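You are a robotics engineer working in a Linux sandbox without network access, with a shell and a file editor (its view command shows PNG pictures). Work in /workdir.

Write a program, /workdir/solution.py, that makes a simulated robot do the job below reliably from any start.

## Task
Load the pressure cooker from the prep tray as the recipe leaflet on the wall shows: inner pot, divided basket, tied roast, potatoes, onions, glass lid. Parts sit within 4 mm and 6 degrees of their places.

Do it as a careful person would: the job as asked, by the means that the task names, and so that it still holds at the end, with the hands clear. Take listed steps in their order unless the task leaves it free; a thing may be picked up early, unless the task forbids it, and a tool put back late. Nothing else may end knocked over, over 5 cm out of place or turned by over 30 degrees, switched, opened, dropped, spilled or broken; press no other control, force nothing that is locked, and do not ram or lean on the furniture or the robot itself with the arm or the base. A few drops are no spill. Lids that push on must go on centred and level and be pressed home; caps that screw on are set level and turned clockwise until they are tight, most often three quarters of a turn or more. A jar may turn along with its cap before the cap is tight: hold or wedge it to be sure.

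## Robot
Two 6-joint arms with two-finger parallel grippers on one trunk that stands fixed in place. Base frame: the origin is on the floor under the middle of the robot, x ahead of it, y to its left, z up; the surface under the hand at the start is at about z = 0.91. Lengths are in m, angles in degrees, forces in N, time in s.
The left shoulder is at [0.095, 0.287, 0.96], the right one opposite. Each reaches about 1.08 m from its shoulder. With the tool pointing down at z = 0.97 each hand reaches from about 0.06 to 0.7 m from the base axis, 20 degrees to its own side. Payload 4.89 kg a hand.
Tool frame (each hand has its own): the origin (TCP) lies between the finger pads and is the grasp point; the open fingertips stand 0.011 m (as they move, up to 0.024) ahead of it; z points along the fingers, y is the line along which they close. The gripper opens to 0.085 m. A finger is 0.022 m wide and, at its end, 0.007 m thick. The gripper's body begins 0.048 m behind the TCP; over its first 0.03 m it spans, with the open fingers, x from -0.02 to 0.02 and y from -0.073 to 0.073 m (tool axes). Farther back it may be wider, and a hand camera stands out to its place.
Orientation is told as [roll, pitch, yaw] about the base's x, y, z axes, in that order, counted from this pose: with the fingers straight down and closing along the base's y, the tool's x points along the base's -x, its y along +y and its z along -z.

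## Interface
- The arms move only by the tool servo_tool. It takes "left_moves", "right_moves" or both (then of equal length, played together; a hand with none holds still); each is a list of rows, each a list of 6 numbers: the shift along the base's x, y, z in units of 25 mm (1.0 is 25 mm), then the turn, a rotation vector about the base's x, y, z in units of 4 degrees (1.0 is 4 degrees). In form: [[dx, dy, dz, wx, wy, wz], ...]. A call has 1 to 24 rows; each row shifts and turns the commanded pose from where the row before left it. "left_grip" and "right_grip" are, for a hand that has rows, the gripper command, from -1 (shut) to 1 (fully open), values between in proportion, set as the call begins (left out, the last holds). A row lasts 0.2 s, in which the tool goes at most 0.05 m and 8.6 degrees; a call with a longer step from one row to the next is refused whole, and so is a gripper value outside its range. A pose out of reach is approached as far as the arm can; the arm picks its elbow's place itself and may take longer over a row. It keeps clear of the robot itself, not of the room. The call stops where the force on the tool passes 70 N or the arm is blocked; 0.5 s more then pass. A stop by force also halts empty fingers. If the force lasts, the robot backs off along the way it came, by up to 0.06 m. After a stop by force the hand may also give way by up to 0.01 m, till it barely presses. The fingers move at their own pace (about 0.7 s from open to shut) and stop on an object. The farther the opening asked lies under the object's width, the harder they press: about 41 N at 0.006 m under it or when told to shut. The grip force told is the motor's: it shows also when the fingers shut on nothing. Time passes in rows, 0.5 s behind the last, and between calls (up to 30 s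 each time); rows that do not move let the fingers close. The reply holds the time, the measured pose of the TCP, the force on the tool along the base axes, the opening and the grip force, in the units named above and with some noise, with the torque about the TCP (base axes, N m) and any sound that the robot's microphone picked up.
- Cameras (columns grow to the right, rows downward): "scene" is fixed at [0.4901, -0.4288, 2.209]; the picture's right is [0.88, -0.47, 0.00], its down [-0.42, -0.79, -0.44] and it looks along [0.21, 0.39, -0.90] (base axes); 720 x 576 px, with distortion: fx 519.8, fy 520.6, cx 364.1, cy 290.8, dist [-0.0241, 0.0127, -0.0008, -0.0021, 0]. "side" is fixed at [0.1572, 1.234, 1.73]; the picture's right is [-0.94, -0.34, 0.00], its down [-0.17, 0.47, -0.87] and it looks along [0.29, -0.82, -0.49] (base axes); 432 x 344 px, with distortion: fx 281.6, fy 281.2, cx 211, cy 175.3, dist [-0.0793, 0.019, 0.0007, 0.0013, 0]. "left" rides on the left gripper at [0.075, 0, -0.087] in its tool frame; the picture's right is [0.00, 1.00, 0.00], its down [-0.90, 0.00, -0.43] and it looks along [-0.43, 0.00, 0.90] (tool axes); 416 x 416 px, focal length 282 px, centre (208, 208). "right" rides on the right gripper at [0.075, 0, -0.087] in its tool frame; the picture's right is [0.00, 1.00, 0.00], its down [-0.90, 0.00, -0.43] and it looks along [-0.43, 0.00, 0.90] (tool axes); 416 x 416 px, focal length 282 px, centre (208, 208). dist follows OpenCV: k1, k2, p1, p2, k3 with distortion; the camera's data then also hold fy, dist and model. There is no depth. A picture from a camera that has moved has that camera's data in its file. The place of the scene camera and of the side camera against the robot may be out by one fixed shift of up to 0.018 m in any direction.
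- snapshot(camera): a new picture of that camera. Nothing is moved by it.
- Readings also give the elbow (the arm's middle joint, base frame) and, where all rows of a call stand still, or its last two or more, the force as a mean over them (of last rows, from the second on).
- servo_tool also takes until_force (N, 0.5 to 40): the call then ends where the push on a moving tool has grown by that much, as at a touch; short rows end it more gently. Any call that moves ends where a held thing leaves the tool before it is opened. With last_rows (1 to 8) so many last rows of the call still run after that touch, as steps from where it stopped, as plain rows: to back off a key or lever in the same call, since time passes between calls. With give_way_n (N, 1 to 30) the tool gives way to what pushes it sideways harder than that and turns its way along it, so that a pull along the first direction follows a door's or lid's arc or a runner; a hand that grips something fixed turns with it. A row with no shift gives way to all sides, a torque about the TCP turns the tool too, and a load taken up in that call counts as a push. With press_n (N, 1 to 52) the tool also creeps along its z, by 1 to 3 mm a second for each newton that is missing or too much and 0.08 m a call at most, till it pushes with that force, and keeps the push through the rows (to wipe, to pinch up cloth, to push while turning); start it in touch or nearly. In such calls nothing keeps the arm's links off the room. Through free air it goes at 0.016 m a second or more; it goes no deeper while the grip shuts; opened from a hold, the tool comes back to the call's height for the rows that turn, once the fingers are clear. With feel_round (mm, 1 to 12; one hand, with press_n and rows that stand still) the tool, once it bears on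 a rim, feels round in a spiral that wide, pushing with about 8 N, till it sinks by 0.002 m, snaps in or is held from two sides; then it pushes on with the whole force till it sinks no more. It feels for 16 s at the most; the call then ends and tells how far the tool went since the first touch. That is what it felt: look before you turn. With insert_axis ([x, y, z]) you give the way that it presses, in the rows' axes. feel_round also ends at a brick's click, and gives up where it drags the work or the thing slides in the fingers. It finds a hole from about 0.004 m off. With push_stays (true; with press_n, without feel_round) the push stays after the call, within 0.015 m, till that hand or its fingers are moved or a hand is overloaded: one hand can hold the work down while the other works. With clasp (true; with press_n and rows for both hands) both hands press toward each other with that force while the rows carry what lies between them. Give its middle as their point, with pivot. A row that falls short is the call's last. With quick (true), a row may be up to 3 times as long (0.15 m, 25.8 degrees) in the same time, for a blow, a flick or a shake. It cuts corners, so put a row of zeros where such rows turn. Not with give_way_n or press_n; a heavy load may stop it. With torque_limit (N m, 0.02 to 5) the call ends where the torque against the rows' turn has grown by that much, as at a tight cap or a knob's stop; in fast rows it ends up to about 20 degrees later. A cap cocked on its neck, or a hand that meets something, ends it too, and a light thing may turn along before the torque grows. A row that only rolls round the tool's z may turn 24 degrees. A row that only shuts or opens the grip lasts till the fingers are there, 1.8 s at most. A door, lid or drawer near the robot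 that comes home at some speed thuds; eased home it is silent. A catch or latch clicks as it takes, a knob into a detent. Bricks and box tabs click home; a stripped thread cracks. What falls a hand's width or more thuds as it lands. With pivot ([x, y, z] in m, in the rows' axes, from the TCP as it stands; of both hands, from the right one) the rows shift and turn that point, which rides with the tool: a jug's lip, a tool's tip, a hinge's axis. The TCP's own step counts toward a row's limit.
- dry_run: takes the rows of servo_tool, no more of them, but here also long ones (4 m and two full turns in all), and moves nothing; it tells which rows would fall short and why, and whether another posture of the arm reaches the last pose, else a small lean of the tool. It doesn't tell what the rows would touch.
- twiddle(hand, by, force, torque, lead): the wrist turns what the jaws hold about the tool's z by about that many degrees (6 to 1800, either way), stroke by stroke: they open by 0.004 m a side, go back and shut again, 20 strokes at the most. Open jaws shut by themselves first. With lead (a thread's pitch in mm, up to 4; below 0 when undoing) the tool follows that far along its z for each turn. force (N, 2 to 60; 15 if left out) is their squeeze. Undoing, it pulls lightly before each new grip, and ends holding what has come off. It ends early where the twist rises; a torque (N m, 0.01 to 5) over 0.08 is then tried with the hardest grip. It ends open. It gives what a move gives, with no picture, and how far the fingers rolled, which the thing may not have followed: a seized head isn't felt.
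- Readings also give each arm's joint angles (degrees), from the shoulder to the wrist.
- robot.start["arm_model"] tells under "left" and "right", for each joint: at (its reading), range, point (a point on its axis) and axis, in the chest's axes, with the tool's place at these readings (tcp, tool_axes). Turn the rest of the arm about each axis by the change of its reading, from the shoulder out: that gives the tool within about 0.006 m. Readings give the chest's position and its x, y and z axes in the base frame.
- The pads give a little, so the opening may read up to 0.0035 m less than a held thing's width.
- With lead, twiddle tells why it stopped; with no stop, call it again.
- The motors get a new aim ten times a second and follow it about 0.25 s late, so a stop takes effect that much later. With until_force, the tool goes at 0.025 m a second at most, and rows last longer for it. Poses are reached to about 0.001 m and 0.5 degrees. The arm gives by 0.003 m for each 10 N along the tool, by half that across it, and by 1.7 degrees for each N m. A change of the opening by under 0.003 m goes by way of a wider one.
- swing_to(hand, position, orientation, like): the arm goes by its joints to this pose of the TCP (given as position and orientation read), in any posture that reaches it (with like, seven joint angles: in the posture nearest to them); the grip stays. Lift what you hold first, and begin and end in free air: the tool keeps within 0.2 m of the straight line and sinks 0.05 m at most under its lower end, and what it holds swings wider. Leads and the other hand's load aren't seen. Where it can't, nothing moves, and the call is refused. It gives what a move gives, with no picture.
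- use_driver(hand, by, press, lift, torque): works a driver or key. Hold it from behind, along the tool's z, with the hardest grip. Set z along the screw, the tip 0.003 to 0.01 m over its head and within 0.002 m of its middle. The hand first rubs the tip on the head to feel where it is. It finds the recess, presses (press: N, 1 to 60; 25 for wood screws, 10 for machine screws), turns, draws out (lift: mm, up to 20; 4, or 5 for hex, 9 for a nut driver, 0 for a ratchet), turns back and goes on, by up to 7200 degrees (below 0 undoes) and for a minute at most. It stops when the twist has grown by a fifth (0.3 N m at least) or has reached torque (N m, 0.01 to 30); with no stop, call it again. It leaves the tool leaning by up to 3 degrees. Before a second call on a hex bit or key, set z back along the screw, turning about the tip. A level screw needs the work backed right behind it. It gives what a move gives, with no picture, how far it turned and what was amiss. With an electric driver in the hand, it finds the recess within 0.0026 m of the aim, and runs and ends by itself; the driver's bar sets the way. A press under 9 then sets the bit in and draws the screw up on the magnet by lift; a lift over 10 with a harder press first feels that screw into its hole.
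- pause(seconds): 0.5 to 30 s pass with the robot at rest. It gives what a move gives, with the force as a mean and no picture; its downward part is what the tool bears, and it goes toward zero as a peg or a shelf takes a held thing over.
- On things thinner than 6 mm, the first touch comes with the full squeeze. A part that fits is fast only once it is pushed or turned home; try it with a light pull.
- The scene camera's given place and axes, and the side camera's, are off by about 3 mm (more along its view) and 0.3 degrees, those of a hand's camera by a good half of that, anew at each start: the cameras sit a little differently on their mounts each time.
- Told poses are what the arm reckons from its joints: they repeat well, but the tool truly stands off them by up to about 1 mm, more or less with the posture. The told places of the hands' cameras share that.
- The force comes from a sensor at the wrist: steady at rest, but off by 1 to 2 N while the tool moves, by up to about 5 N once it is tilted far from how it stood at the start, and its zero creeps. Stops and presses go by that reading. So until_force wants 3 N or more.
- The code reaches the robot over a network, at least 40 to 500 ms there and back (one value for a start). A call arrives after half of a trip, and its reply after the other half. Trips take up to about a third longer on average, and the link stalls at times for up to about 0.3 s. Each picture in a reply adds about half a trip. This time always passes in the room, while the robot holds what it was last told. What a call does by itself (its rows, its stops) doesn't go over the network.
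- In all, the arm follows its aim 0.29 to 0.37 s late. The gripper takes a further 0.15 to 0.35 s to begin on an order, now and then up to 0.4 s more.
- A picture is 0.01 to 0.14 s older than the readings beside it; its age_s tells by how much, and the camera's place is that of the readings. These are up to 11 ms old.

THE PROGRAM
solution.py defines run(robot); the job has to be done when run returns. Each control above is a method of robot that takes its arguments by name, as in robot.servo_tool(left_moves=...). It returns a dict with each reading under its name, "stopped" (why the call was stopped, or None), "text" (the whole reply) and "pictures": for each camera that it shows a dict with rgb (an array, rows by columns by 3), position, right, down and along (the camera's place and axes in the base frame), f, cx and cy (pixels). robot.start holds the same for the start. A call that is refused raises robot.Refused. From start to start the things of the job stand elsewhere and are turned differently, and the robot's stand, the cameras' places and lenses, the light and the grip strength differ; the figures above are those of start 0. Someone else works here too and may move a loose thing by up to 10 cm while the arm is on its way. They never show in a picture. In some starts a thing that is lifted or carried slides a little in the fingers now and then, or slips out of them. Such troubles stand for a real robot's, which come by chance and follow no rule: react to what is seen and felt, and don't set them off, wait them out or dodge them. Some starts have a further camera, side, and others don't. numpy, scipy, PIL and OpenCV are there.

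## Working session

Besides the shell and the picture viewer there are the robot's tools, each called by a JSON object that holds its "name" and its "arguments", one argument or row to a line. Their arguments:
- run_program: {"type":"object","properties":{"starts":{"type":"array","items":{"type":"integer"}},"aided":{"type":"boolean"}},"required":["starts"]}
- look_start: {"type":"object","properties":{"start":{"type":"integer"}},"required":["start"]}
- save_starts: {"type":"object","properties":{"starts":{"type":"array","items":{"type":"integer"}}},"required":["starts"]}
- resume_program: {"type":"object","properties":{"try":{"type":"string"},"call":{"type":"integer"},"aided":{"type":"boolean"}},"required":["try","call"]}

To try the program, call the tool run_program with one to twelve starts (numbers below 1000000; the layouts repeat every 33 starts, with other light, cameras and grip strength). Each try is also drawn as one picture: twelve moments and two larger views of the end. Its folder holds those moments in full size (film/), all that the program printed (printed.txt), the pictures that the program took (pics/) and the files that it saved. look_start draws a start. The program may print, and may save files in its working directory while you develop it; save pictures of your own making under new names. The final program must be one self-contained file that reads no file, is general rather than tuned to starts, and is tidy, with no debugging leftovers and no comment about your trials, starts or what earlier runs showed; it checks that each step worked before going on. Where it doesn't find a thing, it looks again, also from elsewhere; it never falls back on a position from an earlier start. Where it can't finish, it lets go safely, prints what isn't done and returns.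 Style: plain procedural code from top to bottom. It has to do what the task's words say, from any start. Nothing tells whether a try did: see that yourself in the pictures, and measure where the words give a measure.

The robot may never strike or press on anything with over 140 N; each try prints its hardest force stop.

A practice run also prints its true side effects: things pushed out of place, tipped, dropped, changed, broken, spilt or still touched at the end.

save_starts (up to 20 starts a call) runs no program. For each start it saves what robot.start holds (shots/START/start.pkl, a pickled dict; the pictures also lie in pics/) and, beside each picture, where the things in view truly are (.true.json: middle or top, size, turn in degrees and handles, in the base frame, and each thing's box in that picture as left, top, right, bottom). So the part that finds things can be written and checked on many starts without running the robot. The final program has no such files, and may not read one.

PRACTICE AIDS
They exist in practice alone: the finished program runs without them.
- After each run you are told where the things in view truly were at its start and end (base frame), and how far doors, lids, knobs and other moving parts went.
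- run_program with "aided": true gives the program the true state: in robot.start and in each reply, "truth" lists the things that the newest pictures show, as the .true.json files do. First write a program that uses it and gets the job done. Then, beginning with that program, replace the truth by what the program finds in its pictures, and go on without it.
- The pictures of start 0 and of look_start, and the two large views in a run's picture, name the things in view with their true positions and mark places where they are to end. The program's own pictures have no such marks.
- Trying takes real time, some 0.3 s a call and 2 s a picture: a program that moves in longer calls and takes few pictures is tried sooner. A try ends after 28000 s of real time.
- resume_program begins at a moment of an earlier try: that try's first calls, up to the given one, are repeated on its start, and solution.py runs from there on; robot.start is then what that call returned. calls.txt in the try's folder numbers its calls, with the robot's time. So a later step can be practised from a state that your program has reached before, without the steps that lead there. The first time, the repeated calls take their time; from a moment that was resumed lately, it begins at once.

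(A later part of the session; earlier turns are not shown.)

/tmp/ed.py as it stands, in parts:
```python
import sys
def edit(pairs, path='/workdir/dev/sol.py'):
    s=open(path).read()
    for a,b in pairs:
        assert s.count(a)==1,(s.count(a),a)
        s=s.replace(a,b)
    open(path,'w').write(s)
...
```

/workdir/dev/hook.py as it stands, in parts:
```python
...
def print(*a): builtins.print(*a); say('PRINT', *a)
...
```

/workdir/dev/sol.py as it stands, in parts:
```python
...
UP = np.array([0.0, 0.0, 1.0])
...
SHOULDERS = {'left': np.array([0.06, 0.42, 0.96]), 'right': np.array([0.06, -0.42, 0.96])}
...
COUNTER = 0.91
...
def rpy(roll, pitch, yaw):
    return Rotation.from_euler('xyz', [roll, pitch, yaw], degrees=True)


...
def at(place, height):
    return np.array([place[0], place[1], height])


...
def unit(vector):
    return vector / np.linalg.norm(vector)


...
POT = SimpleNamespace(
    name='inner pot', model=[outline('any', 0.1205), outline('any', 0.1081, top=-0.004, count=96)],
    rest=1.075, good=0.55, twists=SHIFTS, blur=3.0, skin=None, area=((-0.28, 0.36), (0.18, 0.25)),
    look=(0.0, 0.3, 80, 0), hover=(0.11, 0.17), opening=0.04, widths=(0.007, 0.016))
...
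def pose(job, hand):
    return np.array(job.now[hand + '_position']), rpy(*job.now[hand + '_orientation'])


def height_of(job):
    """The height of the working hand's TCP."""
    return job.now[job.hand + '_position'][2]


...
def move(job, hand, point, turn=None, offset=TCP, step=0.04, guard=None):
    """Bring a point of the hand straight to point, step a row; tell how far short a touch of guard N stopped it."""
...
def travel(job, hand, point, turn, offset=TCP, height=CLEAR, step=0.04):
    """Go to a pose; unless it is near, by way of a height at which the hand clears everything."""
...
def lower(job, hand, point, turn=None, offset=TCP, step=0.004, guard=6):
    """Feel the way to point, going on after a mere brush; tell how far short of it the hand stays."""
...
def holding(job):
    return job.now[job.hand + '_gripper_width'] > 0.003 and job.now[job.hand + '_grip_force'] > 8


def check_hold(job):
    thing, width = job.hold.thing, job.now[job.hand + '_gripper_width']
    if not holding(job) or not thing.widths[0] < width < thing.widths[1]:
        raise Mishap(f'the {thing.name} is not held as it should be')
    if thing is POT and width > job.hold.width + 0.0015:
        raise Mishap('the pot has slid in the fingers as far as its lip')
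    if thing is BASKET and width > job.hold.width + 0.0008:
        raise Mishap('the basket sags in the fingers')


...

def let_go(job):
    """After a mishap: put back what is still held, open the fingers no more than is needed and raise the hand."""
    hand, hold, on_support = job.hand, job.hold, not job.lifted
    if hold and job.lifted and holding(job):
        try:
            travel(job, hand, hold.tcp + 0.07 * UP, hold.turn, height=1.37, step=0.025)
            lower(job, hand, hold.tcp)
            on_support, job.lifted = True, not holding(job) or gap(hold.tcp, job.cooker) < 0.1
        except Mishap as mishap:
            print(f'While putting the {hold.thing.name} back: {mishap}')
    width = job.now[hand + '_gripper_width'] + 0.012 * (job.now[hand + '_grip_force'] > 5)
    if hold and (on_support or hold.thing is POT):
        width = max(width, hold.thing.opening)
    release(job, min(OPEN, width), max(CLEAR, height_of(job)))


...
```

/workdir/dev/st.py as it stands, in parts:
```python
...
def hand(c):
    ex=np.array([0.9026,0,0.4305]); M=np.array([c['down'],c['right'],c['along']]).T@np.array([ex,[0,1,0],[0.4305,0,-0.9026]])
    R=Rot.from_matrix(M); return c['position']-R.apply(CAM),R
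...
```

View /workdir/view/b.png

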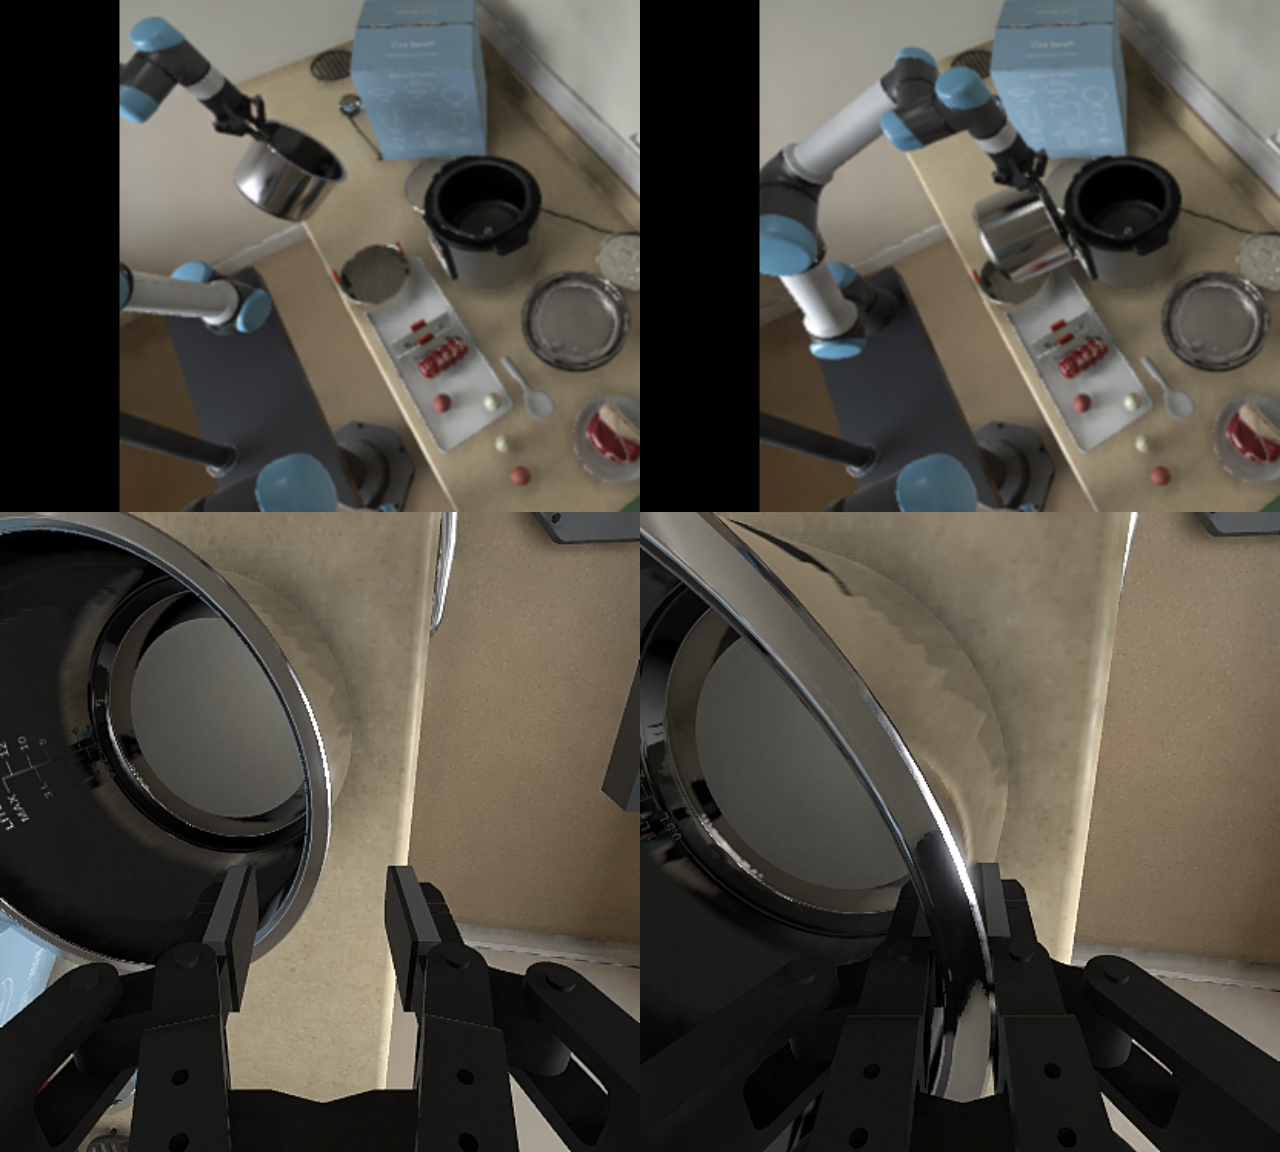

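View /workdir/view/a.png

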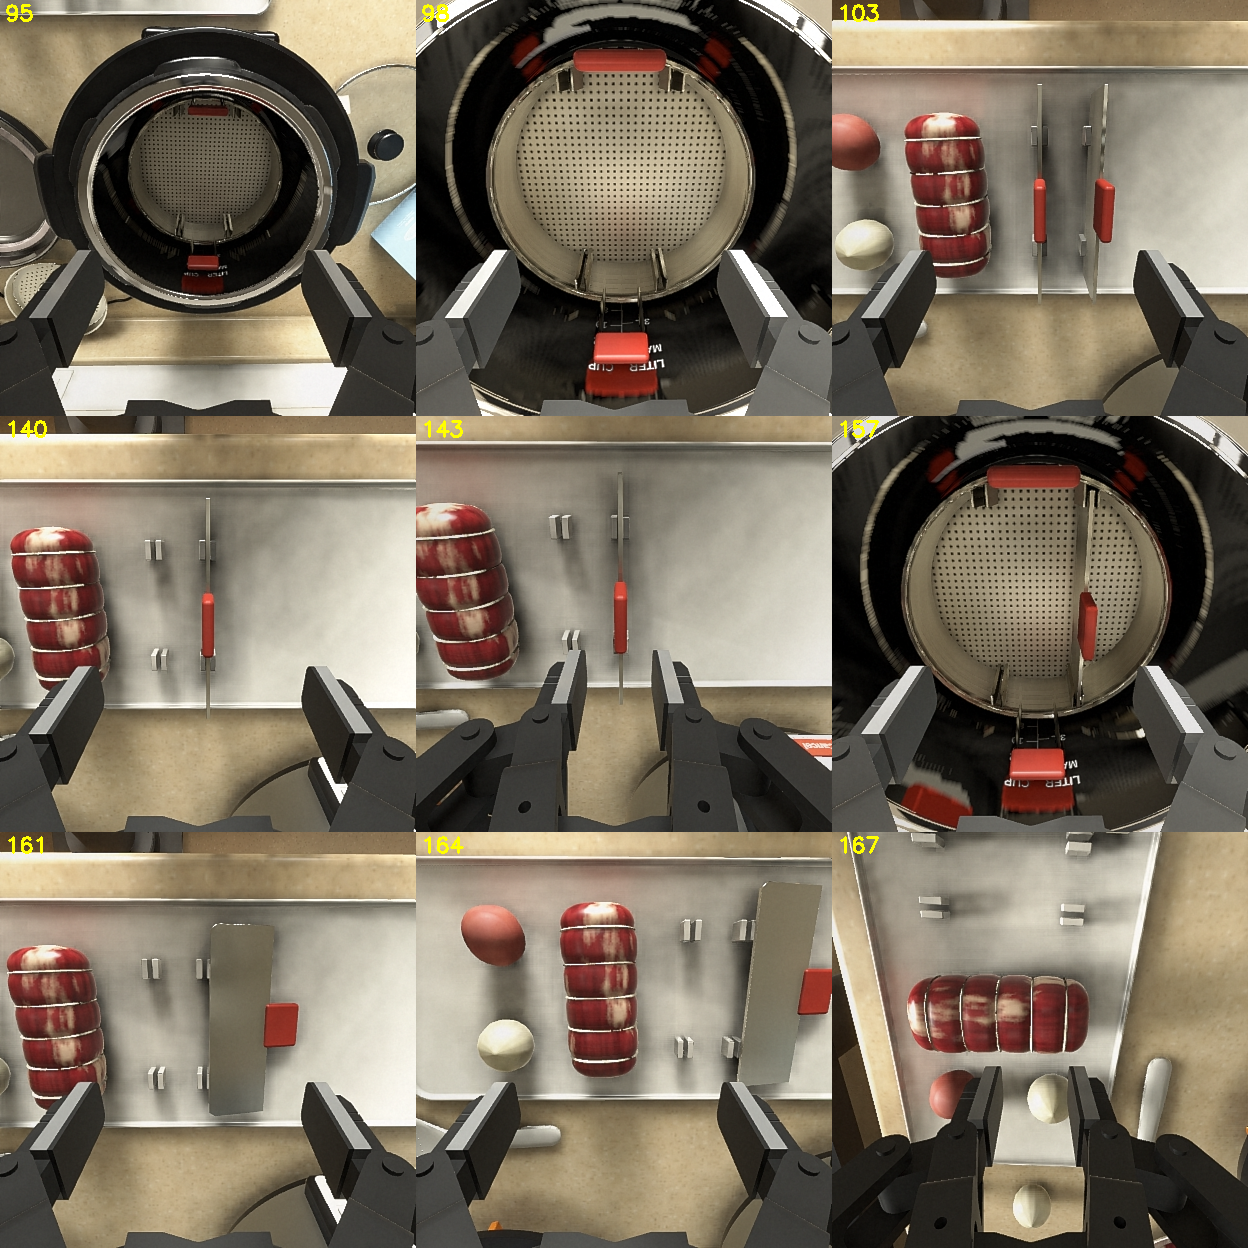

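```bash
cd /workdir; cat > dev/x10.py <<'E'


def run(robot):
    job = SimpleNamespace(robot=robot, now=robot.start, hand='left', hold=SimpleNamespace(), mounts={'left': np.zeros(3)}, counter={'left': np.zeros(3)})
    job.turns = {hand: rpy(*job.now[hand + '_orientation']) for hand in SHOULDERS}
    def see(tag):
        s = robot.snapshot(camera='scene'); t = s['truth']; t = t if isinstance(t, list) else t['things']; r = job.now
        out = [(x['centre'], x['yaw'], x.get('tilt')) for x in t if 'inner pot' in x['name']]
        print(tag, r['time_s'], r['left_position'], r['left_orientation'], r['left_force'], r['left_torque'], r['left_gripper_width'], r['left_grip_force'], out)
    see('start')
    robot.snapshot(camera='left')
    for k in range(8):
        try:
            s = move(job, 'left', pose(job, 'left')[0] + [0.03, 0, 0.004], step=0.02, guard=12)
        except Mishap as m:
            print(m); break
        see(s)
        if s: break
    robot.snapshot(camera='left')
E
cat dev/sol.py dev/x10.py > solution.py; cat dev/hook.py | head -60; ls runs | tail -20; grep -l "lip" runs/*/printed.txt runs/*/notes.txt 2>/dev/null
```

```text
# ======== dev hook (logging only)
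import builtins, inspect, io, pickle, traceback, time
np.set_printoptions(precision=1, suppress=True, linewidth=220)
BUF = io.StringIO(); LOG = []; H = SimpleNamespace(calls=0, truth=[], job=None, c=None)
def say(*a): builtins.print(*a, file=BUF)
def print(*a): builtins.print(*a); say('PRINT', *a)
TRUE = {'cooker': ('pressure cooker', .121), 'inner pot': ('inner pot', .083), 'basket': ('roasting basket', -.065), 'divider': ('basket divider', -.041),
        'roast': ('tied roast', 0), 'potato': ('red potato', 0), 'onion': ('white onion', 0), 'lid': ('glass lid', -.0245)}
def callers(n=3):
    f = [s.function for s in inspect.stack(0) if not s.function.startswith(('_', '<')) and s.function not in ('callers', 'run', 'work_at')]
    f = f[:next((i for i, x in enumerate(f) if x not in globals()), len(f))]
    return '<'.join(f[:n])
class Spy:
    def __init__(s, r): s.r = r; s.start = r.start; s.Refused = r.Refused
    def __getattr__(s, k):
        def _f(**kw):
            H.calls += 1; out = getattr(s.r, k)(**kw)
            if k == 'snapshot':
                t = out.get('truth', []); H.truth = t if isinstance(t, list) else t['things']; cam = kw['camera']; j = H.job
                LOG.append(dict(tag=callers(5), call=H.calls, cam=cam, pic=dict(out['pictures'][cam]), truth=H.truth, now={a: b for a, b in j.now.items() if a not in ('pictures', 'truth', 'arm_model')}, mount=j.mounts.get(cam), counter=j.counter.get(cam)))
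                for x in H.truth:
                    if x['name'] == 'pressure cooker' and H.c is None: H.c = at(x['centre'], 0)
            return out
        return _f
def mm(v): return str(np.round(np.array(v) * 1000, 1).tolist()).replace(' ', '')
def _wrap(name, after):
    f = globals()[name]
    def _g(*a, **k):
        try: out = f(*a, **k)
        except Mishap as e:
            if name == 'servo': say('   #%d MISHAP' % H.calls, callers(), str(e)[:60], _state(a[0], a[1]))
            raise
        after(out, *a, **k); return out
    globals()[name] = _g
def _state(j, h):
    r = j.now; return 't%.0f p%s o%s F%s w%.4f g%.0f %s' % (r['time_s'], mm(r[h + '_position'] - (H.c if H.c is not None else 0)), r[h + '_orientation'], r[h + '_force'], r[h + '_gripper_width'], r[h + '_grip_force'], [l for l in r['text'].split('\n') if 'hud' in l or 'ound:' in l] or '')
def _fit(out, model, views, *a, **k):
    c = callers()
    if c.startswith('search'): return
    th = [t for t in (COOKER, POT, BASKET, DIVIDER, ROAST, POTATO, ONION, LID) if t.model is model or t is BASKET and (model is LOADED_BASKET or model is COVERED_BASKET) or t is ROAST and model is LOADED_ROAST or t is POT and model is HELD_POT or t is LID and model[0] is LID.model[1]]
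    if th: _report(c, th[0], out, ' last %.2f' % match(model, views[-1:], out.place, out.turn)[0] if len(views) > 1 else '')
def _report(c, th, out, extra=''):
    n, dz = TRUE[th.name]; t = sorted([x for x in H.truth if x['name'] == n], key=lambda x: gap(x['centre'], out.place))
    s = '   #%d %s %s score %.2f%s' % (H.calls, c, th.name, out.score, extra)
    if t:
        t = t[0]; s += ' err %s' % mm(out.place - t['centre'] - dz * UP) + (' yaw %.1f' % axis_yaw(out.yaw - t['yaw'] - (0 if th is ROAST else 90)) if len(th.twists) > 2 else '')
        s += ' TRUE %s y%d t%d' % (mm(np.array(t['centre']) - (H.c if H.c is not None else 0)), t['yaw'], t['tilt'])
    say(s)
_wrap('refine', _fit)
_wrap('centring', lambda out, *a: say('   centring', mm(out[0]), '%.1f' % out[1]))
_wrap('look_closely', lambda out, j, h, th, g, a: _report('close ' + h, th, out) if out else say('   #%d close: no' % H.calls, th.name, g.round(2).tolist()))
_wrap('servo', lambda out, j, h, *a, **k: out and say('   #%d touch' % H.calls, callers(), _state(j, h)))
_wrap('squeeze', lambda out, j, th: say('   #%d shut' % H.calls, _state(j, j.hand)))
_wrap('survey', lambda out, j: say('#%d survey' % H.calls, {k: [p[:2].round(2).tolist() for p in v] for k, v in j.leads.items()}, {k: mm(v) for k, v in j.mounts.items()}))
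_wrap('press_down', lambda out, j, rows: say('   press', len(rows), _state(j, 'left')))
_wrap('see_vegetables', lambda out, j, side: [_report('veg', POTATO if side < 0 else ONION, f, ' rel %s' % mm(j.basket.turn.inv().apply(f.place - j.basket.place)[:2])) for f in out])
_wrap('roast_roll', lambda out, a, b: say('   ROLL', out, 'ncc %.2f' % max(marbling(b, x / 1000, out) @ marbling(a) for x in range(-4, 5)), 'along', mm([a.along, b.along])))
_wrap('vent_spin', lambda out, *a: say('   vent', out))
049_start688
049_start689
049_start691
050_start675
051_start675
052_start675
053_start675
054_start675
055_start694
055_start697
055_start701
055_start705
055_start707
055_start708
055_start712
055_start714
055_start715
055_start718
055_start720
055_start725
runs/034_start38/printed.txt
runs/034_start45/printed.txt
runs/042_start100/printed.txt
runs/046_start360/printed.txt
runs/049_start670/printed.txt
runs/055_start715/printed.txt
runs/034_start38/notes.txt
runs/034_start45/notes.txt
runs/042_start100/notes.txt
runs/046_start360/notes.txt
```

{"name": "resume_program", "arguments": {
  "try": "055_start718",
  "call": 31,
  "aided": true
}}

```text
start 718: the program ran to its end; ended at 113 s after 13 calls; force stops 0; side effects: inner pot is still touched; picture: runs/056_start718/film.png
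truly, at the start (base frame, m): inner pot middle [0.529, 0.461, 0.992], turned -82.0 degrees; roasting basket middle [0.485, 0.177, 0.977], turned -94.0 degrees; basket divider middle [0.513, -0.037, 0.955], turned -90.0 degrees; basket divider middle [0.513, -0.082, 0.955], turned -90.0 degrees; tied roast middle [0.528, -0.138, 0.942], turned -175.0 degrees; red potato middle [0.468, -0.239, 0.935], turned -90.0 degrees; white onion middle [0.548, -0.41, 0.932], turned 25.0 degrees; red potato middle [0.539, -0.495, 0.931], turned 90.0 degrees; white onion middle [0.577, -0.307, 0.936], turned 175.0 degrees; glass lid middle [0.804, 0.406, 0.935], turned -90.0 degrees; minus key middle [0.66, 0.159, 1.068], slid to -0.0 (shut 0.0, open 0.002); plus key middle [0.657, 0.072, 1.068], slid to -0.0 (shut 0.0, open 0.002); rice key middle [0.66, 0.151, 1.022], slid to -0.0 (shut 0.0, open 0.002); meat key middle [0.658, 0.116, 1.022], slid to -0.0 (shut 0.0, open 0.002); steam key middle [0.657, 0.08, 1.022], slid to -0.0 (shut 0.0, open 0.002); sear key middle [0.66, 0.151, 0.993], slid to -0.0 (shut 0.0, open 0.002)
truly, at the end (base frame, m): inner pot middle [0.534, 0.114, 1.183], turned -97.0 degrees; roasting basket middle [0.485, 0.177, 0.977], turned -94.0 degrees; basket divider middle [0.513, -0.037, 0.955], turned -90.0 degrees; basket divider middle [0.513, -0.082, 0.955], turned -90.0 degrees; tied roast middle [0.528, -0.138, 0.942], turned -175.0 degrees; red potato middle [0.468, -0.239, 0.935], turned -90.0 degrees; white onion middle [0.548, -0.41, 0.932], turned 25.0 degrees; red potato middle [0.539, -0.495, 0.931], turned 90.0 degrees; white onion middle [0.577, -0.307, 0.936], turned 175.0 degrees; glass lid middle [0.804, 0.406, 0.935], turned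 -90.0 degrees; pressure cooker middle [0.815, 0.11, 1.031], turned -92.0 degrees; pot sensor middle [0.816, 0.11, 0.994], slid to -0.0 (shut 0.0, open 0.004)
truly, parts that move: minus key slides from 0 (shut) to 2 (open) mm: -0 at the start, -0 to -0 on the way, -0 at the end; plus key slides from 0 (shut) to 2 (open) mm: -0 at the start, -0 to -0 on the way, -0 at the end; rice key slides from 0 (shut) to 2 (open) mm: -0 at the start, -0 to -0 on the way, -0 at the end; meat key slides from 0 (shut) to 2 (open) mm: -0 at the start, -0 to -0 on the way, -0 at the end; steam key slides from 0 (shut) to 2 (open) mm: -0 at the start, -0 to -0 on the way, -0 at the end; sear key slides from 0 (shut) to 2 (open) mm: -0 at the start, -0 to -0 on the way, -0 at the end; box front inner flap turns from 0 (shut) to 150 (open) degrees: -0 at the start, -0 to -0 on the way, -0 at the end; box near outer flap turns from 0 (shut) to 150 (open) degrees: 6.4 at the start, 6.4 to 6.4 on the way, 6.4 at the end
start 100.1 [0.417, 0.1095, 1.315] [-11.9, 0.1, 79.1] [0.2, 0.5, -7.8] [-0.09, -0.03, -0.01] 0.0077 20.5 [([0.422, 0.112, 1.16], -96.0, 54)]
0.0 102.9 [0.447, 0.1097, 1.3185] [-11.9, 0.1, 79.1] [0.3, 0.5, -8.3] [-0.08, -0.03, -0.02] 0.0077 21.0 [([0.452, 0.112, 1.163], -96.0, 54)]
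0.0 105.4 [0.4773, 0.1093, 1.3233] [-11.9, 0.1, 79.1] [0.2, 0.3, -8.2] [-0.07, -0.04, -0.01] 0.0077 21.0 [([0.482, 0.112, 1.168], -96.0, 54)]
0.0 107.9 [0.5077, 0.109, 1.3275] [-11.8, 0.1, 79.1] [-0.2, 0.4, -8.3] [-0.09, -0.11, -0.01] 0.0077 20.6 [([0.513, 0.112, 1.172], -96.0, 54)]
0.0 110.4 [0.5369, 0.1089, 1.3313] [-12.2, 0.1, 79.1] [-0.3, 0.2, -7.3] [-0.06, -0.2, -0.02] 0.0064 20.4 [([0.53, 0.114, 1.175], -96.0, 59)]
0.017383325343558534 112.4 [0.5497, 0.1092, 1.3378] [-11.5, 0.2, 79.5] [-0.8, 0.3, -6.4] [-0.15, -0.15, 0.06] 0.0058 20.0 [([0.534, 0.114, 1.183], -96.0, 63)]
```

```bash
cd /workdir; ls runs/056_start718/pics; python3 - <<'E'
import cv2,numpy as np,glob
f=sorted(glob.glob('runs/056_start718/pics/*.png'))
l=[x for x in f if 'left' in x]; s=[x for x in f if 'scene' in x]
cv2.imwrite('view/a.png',np.hstack([cv2.resize(cv2.imread(l[-2]),(576,576)),cv2.imread(s[1])]))
E
grep -n -B6 -A22 "lip" runs/042_start100/notes.txt | cut -c1-220 | head -70; for r in 034_start38 034_start45 046_start360 049_start670 055_start715; do echo $r; cat runs/$r/printed.txt; done; sed -n 60,100p dev/hook.py
```

```text
045_scene.json
045_scene.png
046_left.json
046_left.png
048_scene.json
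048_scene.png
050_scene.json
050_scene.png
052_scene.json
052_scene.png
054_scene.json
054_scene.png
056_scene.json
056_scene.png
057_left.json
057_left.png
8-PRINT inner pot: the inner pot is not held as it should be
9-   #26 release release<let_go t75 p[-396.1,351.5,1046.9] o[-11.3, 0.3, 90.3] F[0.2, -0.3, 0.3] w0.0000 g17 
10-   #34 close left inner pot score 1.02 err [0.1,-1.4,-0.0] TRUE [-247.0,305.0,992.0] y-81 t0
11-   #38 grasp<put_pot inner pot score 0.98 last 0.63 err [0.3,-1.0,-0.0] TRUE [-247.0,305.0,992.0] y-81 t0
12-   #41 shut t105 p[-357.3,304.3,1048.2] o[-11.0, 0.0, 90.5] F[1.0, -0.2, 0.8] w0.0095 g20 
13-   #42 put_pot inner pot score 0.10 err [0.7,-0.6,-1.0] TRUE [-249.0,305.0,993.0] y-81 t0
14:PRINT inner pot: the pot has slid in the fingers as far as its lip
15-   #46 touch move<lower<let_go t120 p[-356.3,304.2,1048.3] o[-11.9, 0.0, 90.0] F[0.3, -0.7, -5.8] w0.0109 g19 
16-   #46 release release<let_go t120 p[-356.3,304.2,1048.3] o[-11.9, 0.0, 90.0] F[0.3, -0.7, -5.8] w0.0109 g19 
17-   #52 close left inner pot score 1.07 err [0.1,-0.9,-0.0] TRUE [-248.0,304.0,992.0] y-81 t0
18-   #57 grasp<put_pot inner pot score 1.01 last 0.64 err [0.5,-0.8,-0.0] TRUE [-248.0,304.0,992.0] y-81 t0
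19-   #60 shut t149 p[-356.5,303.4,1048.3] o[-10.7, 0.4, 90.1] F[1.7, -0.4, 1.0] w0.0095 g20 
20-   #61 put_pot inner pot score 0.15 err [0.5,-0.2,-1.0] TRUE [-248.0,304.0,993.0] y-81 t0
21:PRINT inner pot: the pot has slid in the fingers as far as its lip
22-   #65 release release<let_go t163 p[-358.0,303.0,1048.6] o[-11.6, 0.2, 90.1] F[-0.5, 0.2, -6.1] w0.0109 g18 
23-   #71 close left inner pot score 1.05 err [-0.0,-1.0,-0.0] TRUE [-249.0,304.0,992.0] y-81 t0
24-   #76 grasp<put_pot inner pot score 0.99 last 0.63 err [0.4,-0.8,-0.0] TRUE [-249.0,304.0,992.0] y-81 t0
25-   #79 shut t193 p[-358.2,302.9,1049.0] o[-10.8, 0.2, 90.0] F[0.5, 0.4, 0.4] w0.0095 g20 
26-   #80 put_pot inner pot score 0.16 err [0.8,-0.7,-0.0] TRUE [-250.0,304.0,992.0] y-81 t0
27-   #86 touch move<put_pot t224 p[-106.5,19.8,1174.4] o[-11.5, -0.1, 79.0] F[3.0, -0.4, -6.9] w0.0101 g20 
28-   #94 release release<put_pot t237 p[-107.1,19.7,1179.3] o[-11.2, 0.0, 79.0] F[1.1, 0.0, 2.9] w0.0344 g0 
29-   #100 pot_placed inner pot score 1.24 err [-0.4,-0.2,-0.0] TRUE [1.0,-2.0,1078.0] y-92 t0
30-#100 STEP basket t248
31-   #103 close left basket score 0.76 err [-0.6,-2.0,1.0] yaw -2.7 TRUE [-299.0,90.0,977.0] y93 t2
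32-   #106 grasp<put_basket basket score 0.78 last 0.84 err [-0.8,-1.1,1.0] yaw -2.7 TRUE [-299.0,90.0,977.0] y93 t2
33-   #109 shut t266 p[-390.4,88.9,1044.4] o[-0.3, 0.3, -89.5] F[0.3, -0.1, 0.1] w0.0081 g21 
34-   #117 touch move<lower<put_basket t298 p[-83.5,1.5,1143.4] o[-3.1, 0.0, -92.2] F[0.3, -0.6, -1.1] w0.0081 g21 
35-   #118 touch move<lower<put_basket t299 p[-83.5,1.6,1143.3] o[-3.1, 0.0, -92.2] F[0.2, -0.6, -0.9] w0.0081 g20 
36-   #119 release release<put_basket t300 p[-82.5,1.7,1144.8] o[-3.3, 0.0, -92.2] F[0.5, -0.1, -2.3] w0.0081 g21 
37-   #125 pot_placed<basket_placed inner pot score 1.25 err [0.1,-0.2,-0.0] TRUE [-1.0,-2.0,1078.0] y-92 t0
38-   #132 release release<slide<pot_placed t325 p[-109.1,20.6,1178.5] o[-0.3, 0.0, 78.9] F[-1.6, -1.9, 0.1] w0.0137 g21 
39-   #138 pot_placed<basket_placed inner pot score 1.27 err [0.3,-0.5,-0.0] TRUE [1.0,-1.0,1078.0] y-92 t0
40-   #142 see_basket<basket_placed basket score 1.26 err [-0.7,-0.6,0.0] yaw 0.1 TRUE [5.0,-4.0,1065.0] y88 t0
41-   #149 release release<slide<basket_placed t356 p[78.5,-4.1,1140.1] o[-0.2, -9.9, -1.9] F[0.7, -0.6, 1.3] w0.0381 g21 
42-   #157 see_basket<basket_placed basket score 1.14 err [-0.6,0.1,0.0] yaw 1.1 TRUE [1.0,-2.0,1065.0] y88 t0
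43-#157 STEP left divider t369
034_start38
inner pot: the pot has slid in the fingers as far as its lip
inner pot: not seen in its place
inner pot: the pot catches on the cooker
inner pot: not seen in its place
The cooker is loaded.
034_start45
inner pot: the pot has slid in the fingers as far as its lip
inner pot: not seen in its place
The cooker is loaded.
046_start360
inner pot: the pot has slid in the fingers as far as its lip
roast: not seen in its place
Stopping: no roast is to be seen
Not done: roast, first potato, second potato, first onion, second onion, lid
049_start670
inner pot: the pot has slid in the fingers as far as its lip
The cooker is loaded.
055_start715
inner pot: the pot has slid in the fingers as far as its lip
roast: the roast has rolled in the fingers and would not land square
roast: stopped in row 6 (left hand): the held thing left the tool; the commanded pose is now the measured one
roast: not seen in its place
second potato: the potato is no longer where it was seen
The cooker is loaded.
_wrap('vent_spin', lambda out, *a: say('   vent', out))
_wrap('free_yaw', lambda out, *a: say('   yaw', out))
_release = release
def release(job, *a): say('   #%d release' % H.calls, callers(), _state(job, job.hand)); _release(job, *a)
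_work_at, _survey, _run = work_at, survey, run
def work_at(job, name, *a): say('#%d STEP' % H.calls, name, 't%.0f' % job.now['time_s']); return _work_at(job, name, *a)
def survey(job): H.job = job; _survey(job)
def run(robot):
    try: _run(Spy(robot))
    except Exception: print(traceback.format_exc())
    finally: pickle.dump(LOG, open('log.pkl', 'wb')); open('notes.txt', 'w').write(BUF.getvalue())
```

View /workdir/view/a.png

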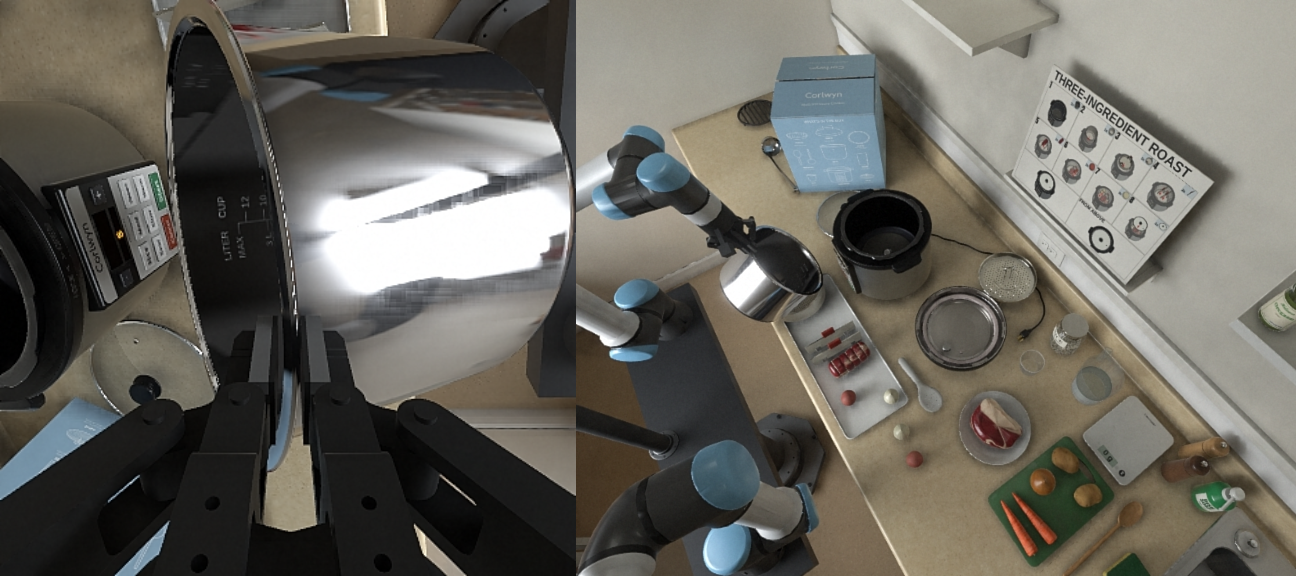

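```bash
cd /workdir; grep -H "left the tool\|not held" runs/0[2345]*/printed.txt | cut -c1-140 | grep -v "^runs/04[5-7]"; grep -H "MISHAP" runs/*/notes.txt | grep "left the" | cut -c1-230; ls runs/044_start330/pics/*.png | tail -22 | xargs -n1 basename | tr '\n' ' '; cat runs/044_start330/printed.txt
```

```text
runs/028_start37/printed.txt:second onion: stopped in row 3 (left hand): the held thing left the tool; the commanded pose is now the measure
runs/028_start37/printed.txt:second onion: stopped in row 3 (left hand): the held thing left the tool; the commanded pose is now the measure
runs/028_start44/printed.txt:second onion: stopped in row 2 (left hand): the held thing left the tool; the commanded pose is now the measure
runs/028_start44/printed.txt:second onion: stopped in row 2 (left hand): the held thing left the tool; the commanded pose is now the measure
runs/028_start44/printed.txt:second onion: stopped in row 2 (left hand): the held thing left the tool; the commanded pose is now the measure
runs/028_start63/printed.txt:second onion: stopped in row 1 (left hand): the held thing left the tool; the commanded pose is now the measure
runs/037_start17/printed.txt:first onion: stopped in row 9 (left hand): the held thing left the tool; the commanded pose is now the measured
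runs/037_start19/printed.txt:inner pot: the inner pot is not held as it should be
runs/037_start19/printed.txt:basket: stopped in row 10 (left hand): the held thing left the tool; the commanded pose is now the measured one
runs/037_start19/printed.txt:basket: stopped in row 8 (left hand): the held thing left the tool; the commanded pose is now the measured one
runs/037_start19/printed.txt:left divider: stopped in row 6 (left hand): the held thing left the tool; the commanded pose is now the measure
runs/037_start19/printed.txt:lid: stopped in row 6 (left hand): the held thing left the tool; the commanded pose is now the measured one
runs/037_start19/printed.txt:lid: stopped in row 6 (left hand): the held thing left the tool; the commanded pose is now the measured one
runs/040_start26/printed.txt:second onion: stopped in row 6 (left hand): the held thing left the tool; the commanded pose is now the measure
runs/040_start32/printed.txt:inner pot: the inner pot is not held as it should be
runs/040_start32/printed.txt:While putting the basket back: stopped in row 4 (left hand): the held thing left the tool; the commanded pose i
runs/040_start32/printed.txt:While putting the basket back: stopped in row 5 (left hand): the held thing left the tool; the commanded pose i
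runs/040_start52/printed.txt:basket: the basket is not held as it should be
runs/040_start52/printed.txt:right divider: stopped in row 6 (left hand): the held thing left the tool; the commanded pose is now the measur
runs/042_start100/printed.txt:inner pot: the inner pot is not held as it should be
runs/042_start111/printed.txt:right divider: stopped in row 6 (left hand): the held thing left the tool; the commanded pose is now the measu
runs/042_start111/printed.txt:second onion: stopped in row 12 (left hand): the held thing left the tool; the commanded pose is now the measu
runs/042_start120/printed.txt:second onion: stopped in row 1 (left hand): the held thing left the tool; the commanded pose is now the measur
runs/042_start22/printed.txt:second onion: stopped in row 6 (left hand): the held thing left the tool; the commanded pose is now the measure
runs/044_start330/printed.txt:basket: stopped in row 8 (left hand): the held thing left the tool; the commanded pose is now the measured one
runs/044_start330/printed.txt:While putting the divider back: stopped in row 13 (left hand): the held thing left the tool; the commanded pos
runs/044_start333/printed.txt:roast: stopped in row 2 (left hand): the held thing left the tool; the commanded pose is now the measured one
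runs/044_start343/printed.txt:second potato: stopped in row 8 (left hand): the held thing left the tool; the commanded pose is now the measu
runs/044_start343/printed.txt:second potato: stopped in row 10 (left hand): the held thing left the tool; the commanded pose is now the meas
runs/044_start360/printed.txt:inner pot: the inner pot is not held as it should be
runs/044_start360/printed.txt:right divider: stopped in row 6 (left hand): the held thing left the tool; the commanded pose is now the measu
runs/049_start675/printed.txt:roast: stopped in row 6 (left hand): the held thing left the tool; the commanded pose is now the measured one
runs/049_start676/printed.txt:second onion: the onion is not held as it should be
runs/049_start686/printed.txt:inner pot: the inner pot is not held as it should be
runs/055_start712/printed.txt:inner pot: the inner pot is not held as it should be
runs/055_start715/printed.txt:roast: stopped in row 6 (left hand): the held thing left the tool; the commanded pose is now the measured one
runs/055_start718/printed.txt:While putting the inner pot back: stopped in row 19 (left hand): the held thing left the tool; the commanded p
runs/055_start720/printed.txt:right divider: stopped in row 10 (left hand): the held thing left the tool; the commanded pose is now the meas
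runs/028_start37/notes.txt:   #393 MISHAP move<slide<vegetable_placed stopped in row 3 (left hand): the held thing left the tool;  t940 p[-26.9,65.8,1069.2] o[0.0, -13.0, 112.3] F[-0.2, 0.4, 0.2] w0.0364 g0 
runs/028_start37/notes.txt:   #409 MISHAP move<slide<vegetable_placed stopped in row 3 (left hand): the held thing left the tool;  t978 p[-25.4,65.8,1069.3] o[-0.3, -12.9, 111.2] F[0.0, -0.3, 0.3] w0.0360 g0 
runs/028_start44/notes.txt:   #316 MISHAP move<slide<vegetable_placed stopped in row 2 (left hand): the held thing left the tool;  t739 p[-20.3,67.7,1069.3] o[-0.3, -13.2, 112.2] F[0.2, -0.2, 1.1] w0.0367 g2 
runs/028_start44/notes.txt:   #330 MISHAP move<slide<vegetable_placed stopped in row 2 (left hand): the held thing left the tool;  t774 p[-20.5,67.7,1069.2] o[-0.1, -13.1, 109.4] F[0.4, -0.1, 0.9] w0.0367 g1 
runs/028_start44/notes.txt:   #343 MISHAP move<slide<vegetable_placed stopped in row 2 (left hand): the held thing left the tool;  t808 p[-19.8,67.5,1068.3] o[0.0, -12.9, 110.0] F[0.3, 0.5, 0.9] w0.0375 g3 
runs/028_start63/notes.txt:   #362 MISHAP set_grip<slide<vegetable_placed stopped in row 1 (left hand): the held thing left the tool;  t836 p[-23.2,66.0,1066.7] o[-0.1, -12.8, 111.6] F[-1.1, -0.4, 3.6] w0.0396 g7 
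runs/037_start17/notes.txt:   #253 MISHAP move<lift<put_vegetable stopped in row 9 (left hand): the held thing left the tool;  t601 p[-255.0,-356.0,1071.8] o[-9.0, -14.1, 30.1] F[0.2, 1.3, 0.9] w0.0000 g32 
runs/037_start19/notes.txt:   #119 MISHAP move<lift<put_basket stopped in row 10 (left hand): the held thing left the tool; t261 p[-351.5,138.3,1195.6] o[-0.1, -0.3, 21.9] F[0.1, 0.1, 0.3] w0.0000 g33 
runs/037_start19/notes.txt:   #144 MISHAP move<put_basket stopped in row 8 (left hand): the held thing left the tool;  t307 p[-265.2,8.6,1334.4] o[-0.5, -0.4, 87.8] F[-1.0, 0.6, 1.6] w0.0000 g32 ['heard: thud']
runs/037_start19/notes.txt:   #235 MISHAP move<shift<lift stopped in row 6 (left hand): the held thing left the tool;  t479 p[-301.1,-155.4,1032.6] o[0.1, 0.0, 0.3] F[0.2, 0.4, -0.2] w0.0000 g30 
runs/037_start19/notes.txt:   #520 MISHAP move<shift<lift stopped in row 6 (left hand): the held thing left the tool;  t1126 p[-16.7,292.6,990.9] o[-0.1, -25.1, 25.1] F[0.9, 1.2, -0.7] w0.0000 g32 
runs/037_start19/notes.txt:   #536 MISHAP move<shift<lift stopped in row 6 (left hand): the held thing left the tool;  t1156 p[-16.5,293.1,991.0] o[-0.1, -25.3, 25.0] F[1.4, 0.7, -0.4] w0.0000 g33 
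runs/040_start26/notes.txt:   #305 MISHAP move<shift<lift stopped in row 6 (left hand): the held thing left the tool;  t716 p[-338.7,-527.9,983.7] o[-0.2, -13.2, -15.0] F[1.4, 0.1, 0.6] w0.0000 g22 
runs/040_start32/notes.txt:   #126 MISHAP move<travel<let_go stopped in row 4 (left hand): the held thing left the tool;  t279 p[-393.1,83.3,1357.7] o[0.0, 0.3, 84.4] F[-0.1, -0.9, -0.6] w0.0000 g20 
runs/040_start32/notes.txt:   #161 MISHAP move<travel<let_go stopped in row 5 (left hand): the held thing left the tool;  t345 p[-256.1,16.1,1369.3] o[0.1, 0.1, 86.3] F[0.5, -1.3, -0.9] w0.0000 g20 ['heard: thud']
runs/040_start52/notes.txt:   #192 MISHAP move<shift<lift stopped in row 6 (left hand): the held thing left the tool;  t460 p[-301.0,-200.3,1032.9] o[-0.1, 0.1, 0.2] F[0.5, 0.1, 0.3] w0.0000 g32 
runs/042_start111/notes.txt:   #230 MISHAP move<shift<lift stopped in row 6 (left hand): the held thing left the tool;  t500 p[-302.9,-156.6,1032.6] o[-0.1, 0.1, 0.3] F[-0.1, 0.1, 0.0] w0.0000 g26 
runs/042_start111/notes.txt:   #420 MISHAP move<lift<put_vegetable stopped in row 12 (left hand): the held thing left the tool; t937 p[-251.3,-553.9,1140.0] o[-0.1, -13.0, 0.1] F[-0.6, 0.0, 0.4] w0.0000 g27 
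runs/042_start120/notes.txt:   #478 MISHAP set_grip<release<release stopped in row 1 (left hand): the held thing left the tool;  t1092 p[27.3,60.9,1071.2] o[-0.6, -13.2, 64.8] F[-0.7, -1.1, -1.1] w0.0455 g0 
runs/042_start22/notes.txt:   #290 MISHAP move<put_vegetable stopped in row 6 (left hand): the held thing left the tool;  t760 p[-40.3,19.8,1224.4] o[-0.1, -13.4, 101.8] F[-0.2, -0.4, -1.2] w0.0027 g2 
154_left.png 158_left.png 161_left.png 180_left.png 184_left.png 187_left.png 209_left.png 213_left.png 215_left.png 220_left.png 224_left.png 229_left.png 232_left.png 234_left.png 238_right.png 240_right.png 245_left.png 247_left.png 249_left.png 254_right.png 256_right.png 260_left.png basket: stopped in row 8 (left hand): the held thing left the tool; the commanded pose is now the measured one
basket: not seen in its place
right divider: the divider misses its guides
While putting the divider back: stopped in row 13 (left hand): the held thing left the tool; the commanded pose is now the measured one
right divider: not seen in its place
Stopping: no divider is to be seen
right divider: 6 mm and 0 degrees off
Not done: right divider, roast, first potato, second potato, first onion, second onion, lid
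```

View /workdir/runs/044_start330/film.png

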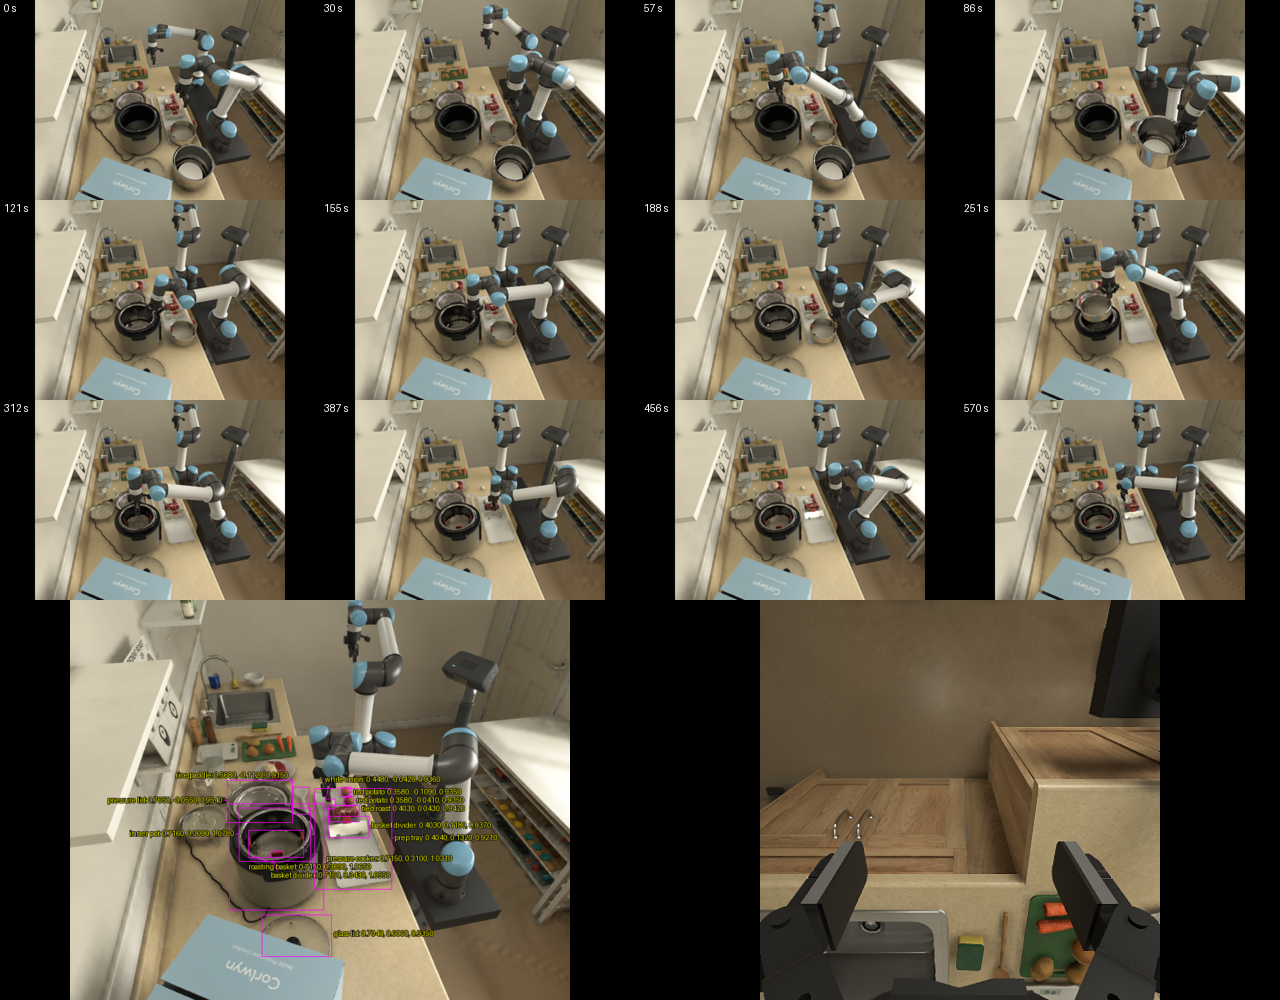

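```bash
cd /workdir; cat dev/ed.py; cp dev/sol.py dev/sol_055.py; python3 - <<'E'
import sys; sys.path.insert(0,'/workdir/dev')
from ed import *
edit([('''def check_hold(job):
''','''def dangling(job):
    """Whether the lifted pot has swung down to hang by its lip, so that its weight hardly twists the hand."""
    aloft = job.hold.thing is POT and height_of(job) > 1.25
    return aloft and np.hypot(*job.now['left_torque'][:2]) < 0.4


def check_hold(job):
'''),
('''    if not holding(job) or not thing.widths[0] < width < thing.widths[1]:
''','''    if not holding(job) or not thing.widths[0] < width < thing.widths[1]:
'''),
('''    if thing is POT and width > job.hold.width + 0.0015:
''','''    if thing is POT and (width > job.hold.width + 0.0015 or dangling(job)):
'''),
('''def let_go(job):
''','''def tip_upright(job):
    """Set the dangling pot's lowest edge down where it stood before, and tip the pot upright over that edge."""
    hold = job.hold
    middle = hold.tcp + hold.turn.apply(hold.offset)
    outward = unit(at(middle - hold.tcp, 0))
    edge = at(middle + 0.095 * outward, COUNTER)
    move(job, 'left', at(edge, height_of(job)), step=0.02)
    move(job, 'left', at(edge, 1.23), step=0.02)
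    lower(job, 'left', at(edge, 1.17), guard=4)
    radius = height_of(job) - COUNTER
    for angle in np.radians(range(10, 51, 10)):
        move(job, 'left', edge + radius * (np.cos(angle) * UP - np.sin(angle) * outward), step=0.01)


def let_go(job):
'''),
('''            travel(job, hand, hold.tcp + 0.07 * UP, hold.turn, height=1.37, step=0.025)
            lower(job, hand, hold.tcp)
''','''            if hold.thing is POT and height_of(job) > 1.25:
                move(job, hand, at(hold.tcp, height_of(job)), hold.turn, step=0.02)
            if dangling(job):
                tip_upright(job)
            else:
                travel(job, hand, hold.tcp + 0.07 * UP, hold.turn, height=1.37, step=0.025)
                lower(job, hand, hold.tcp)
''')])
E
cat > dev/x10.py <<'E'


def run(robot):
    turn = rpy(-11.5, 0, 90); tcp = np.array([0.417, 0.461, 1.048])
    hold = SimpleNamespace(thing=POT, tcp=tcp, turn=turn, offset=turn.inv().apply(np.array([0.529, 0.461, 1.075]) - tcp), width=0.0095)
    job = SimpleNamespace(robot=robot, now=robot.start, hand='left', hold=hold, mounts={'left': np.zeros(3)}, counter={'left': np.zeros(3)}, lifted=True, cooker=np.array([0.815, 0.11, 1.152]))
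    job.turns = {hand: rpy(*job.now[hand + '_orientation']) for hand in SHOULDERS}
    def see(tag):
        s = robot.snapshot(camera='left'); t = s['truth']; t = t if isinstance(t, list) else t['things']; r = job.now
        out = [(x['centre'], x['yaw'], x.get('tilt')) for x in t if 'inner pot' in x['name']]
        print(tag, r['time_s'], r['left_position'], r['left_orientation'], r['left_force'], r['left_torque'], r['left_gripper_width'], r['left_grip_force'], out, [l for l in r['text'].split('\n') if 'heard' in l])
    global move
    plain = move
    def move(*a, **k):
        try: return plain(*a, **k)
        finally: see('move')
    try: check_hold(job)
    except Mishap as m: print(m); let_go(job)
E
cat dev/sol.py dev/x10.py > solution.py
```

```text
import sys
def edit(pairs, path='/workdir/dev/sol.py'):
    s=open(path).read()
    for a,b in pairs:
        assert s.count(a)==1,(s.count(a),a)
        s=s.replace(a,b)
    open(path,'w').write(s)
def redef(name,new,path='/workdir/dev/sol.py'):
    s=open(path).read(); i=s.index('\ndef %s('%name)+1; j=s.find('\n\n\n',i); j=len(s) if j<0 else j
    open(path,'w').write(s[:i]+new.strip('\n')+(s[j:] or '\n'))
```

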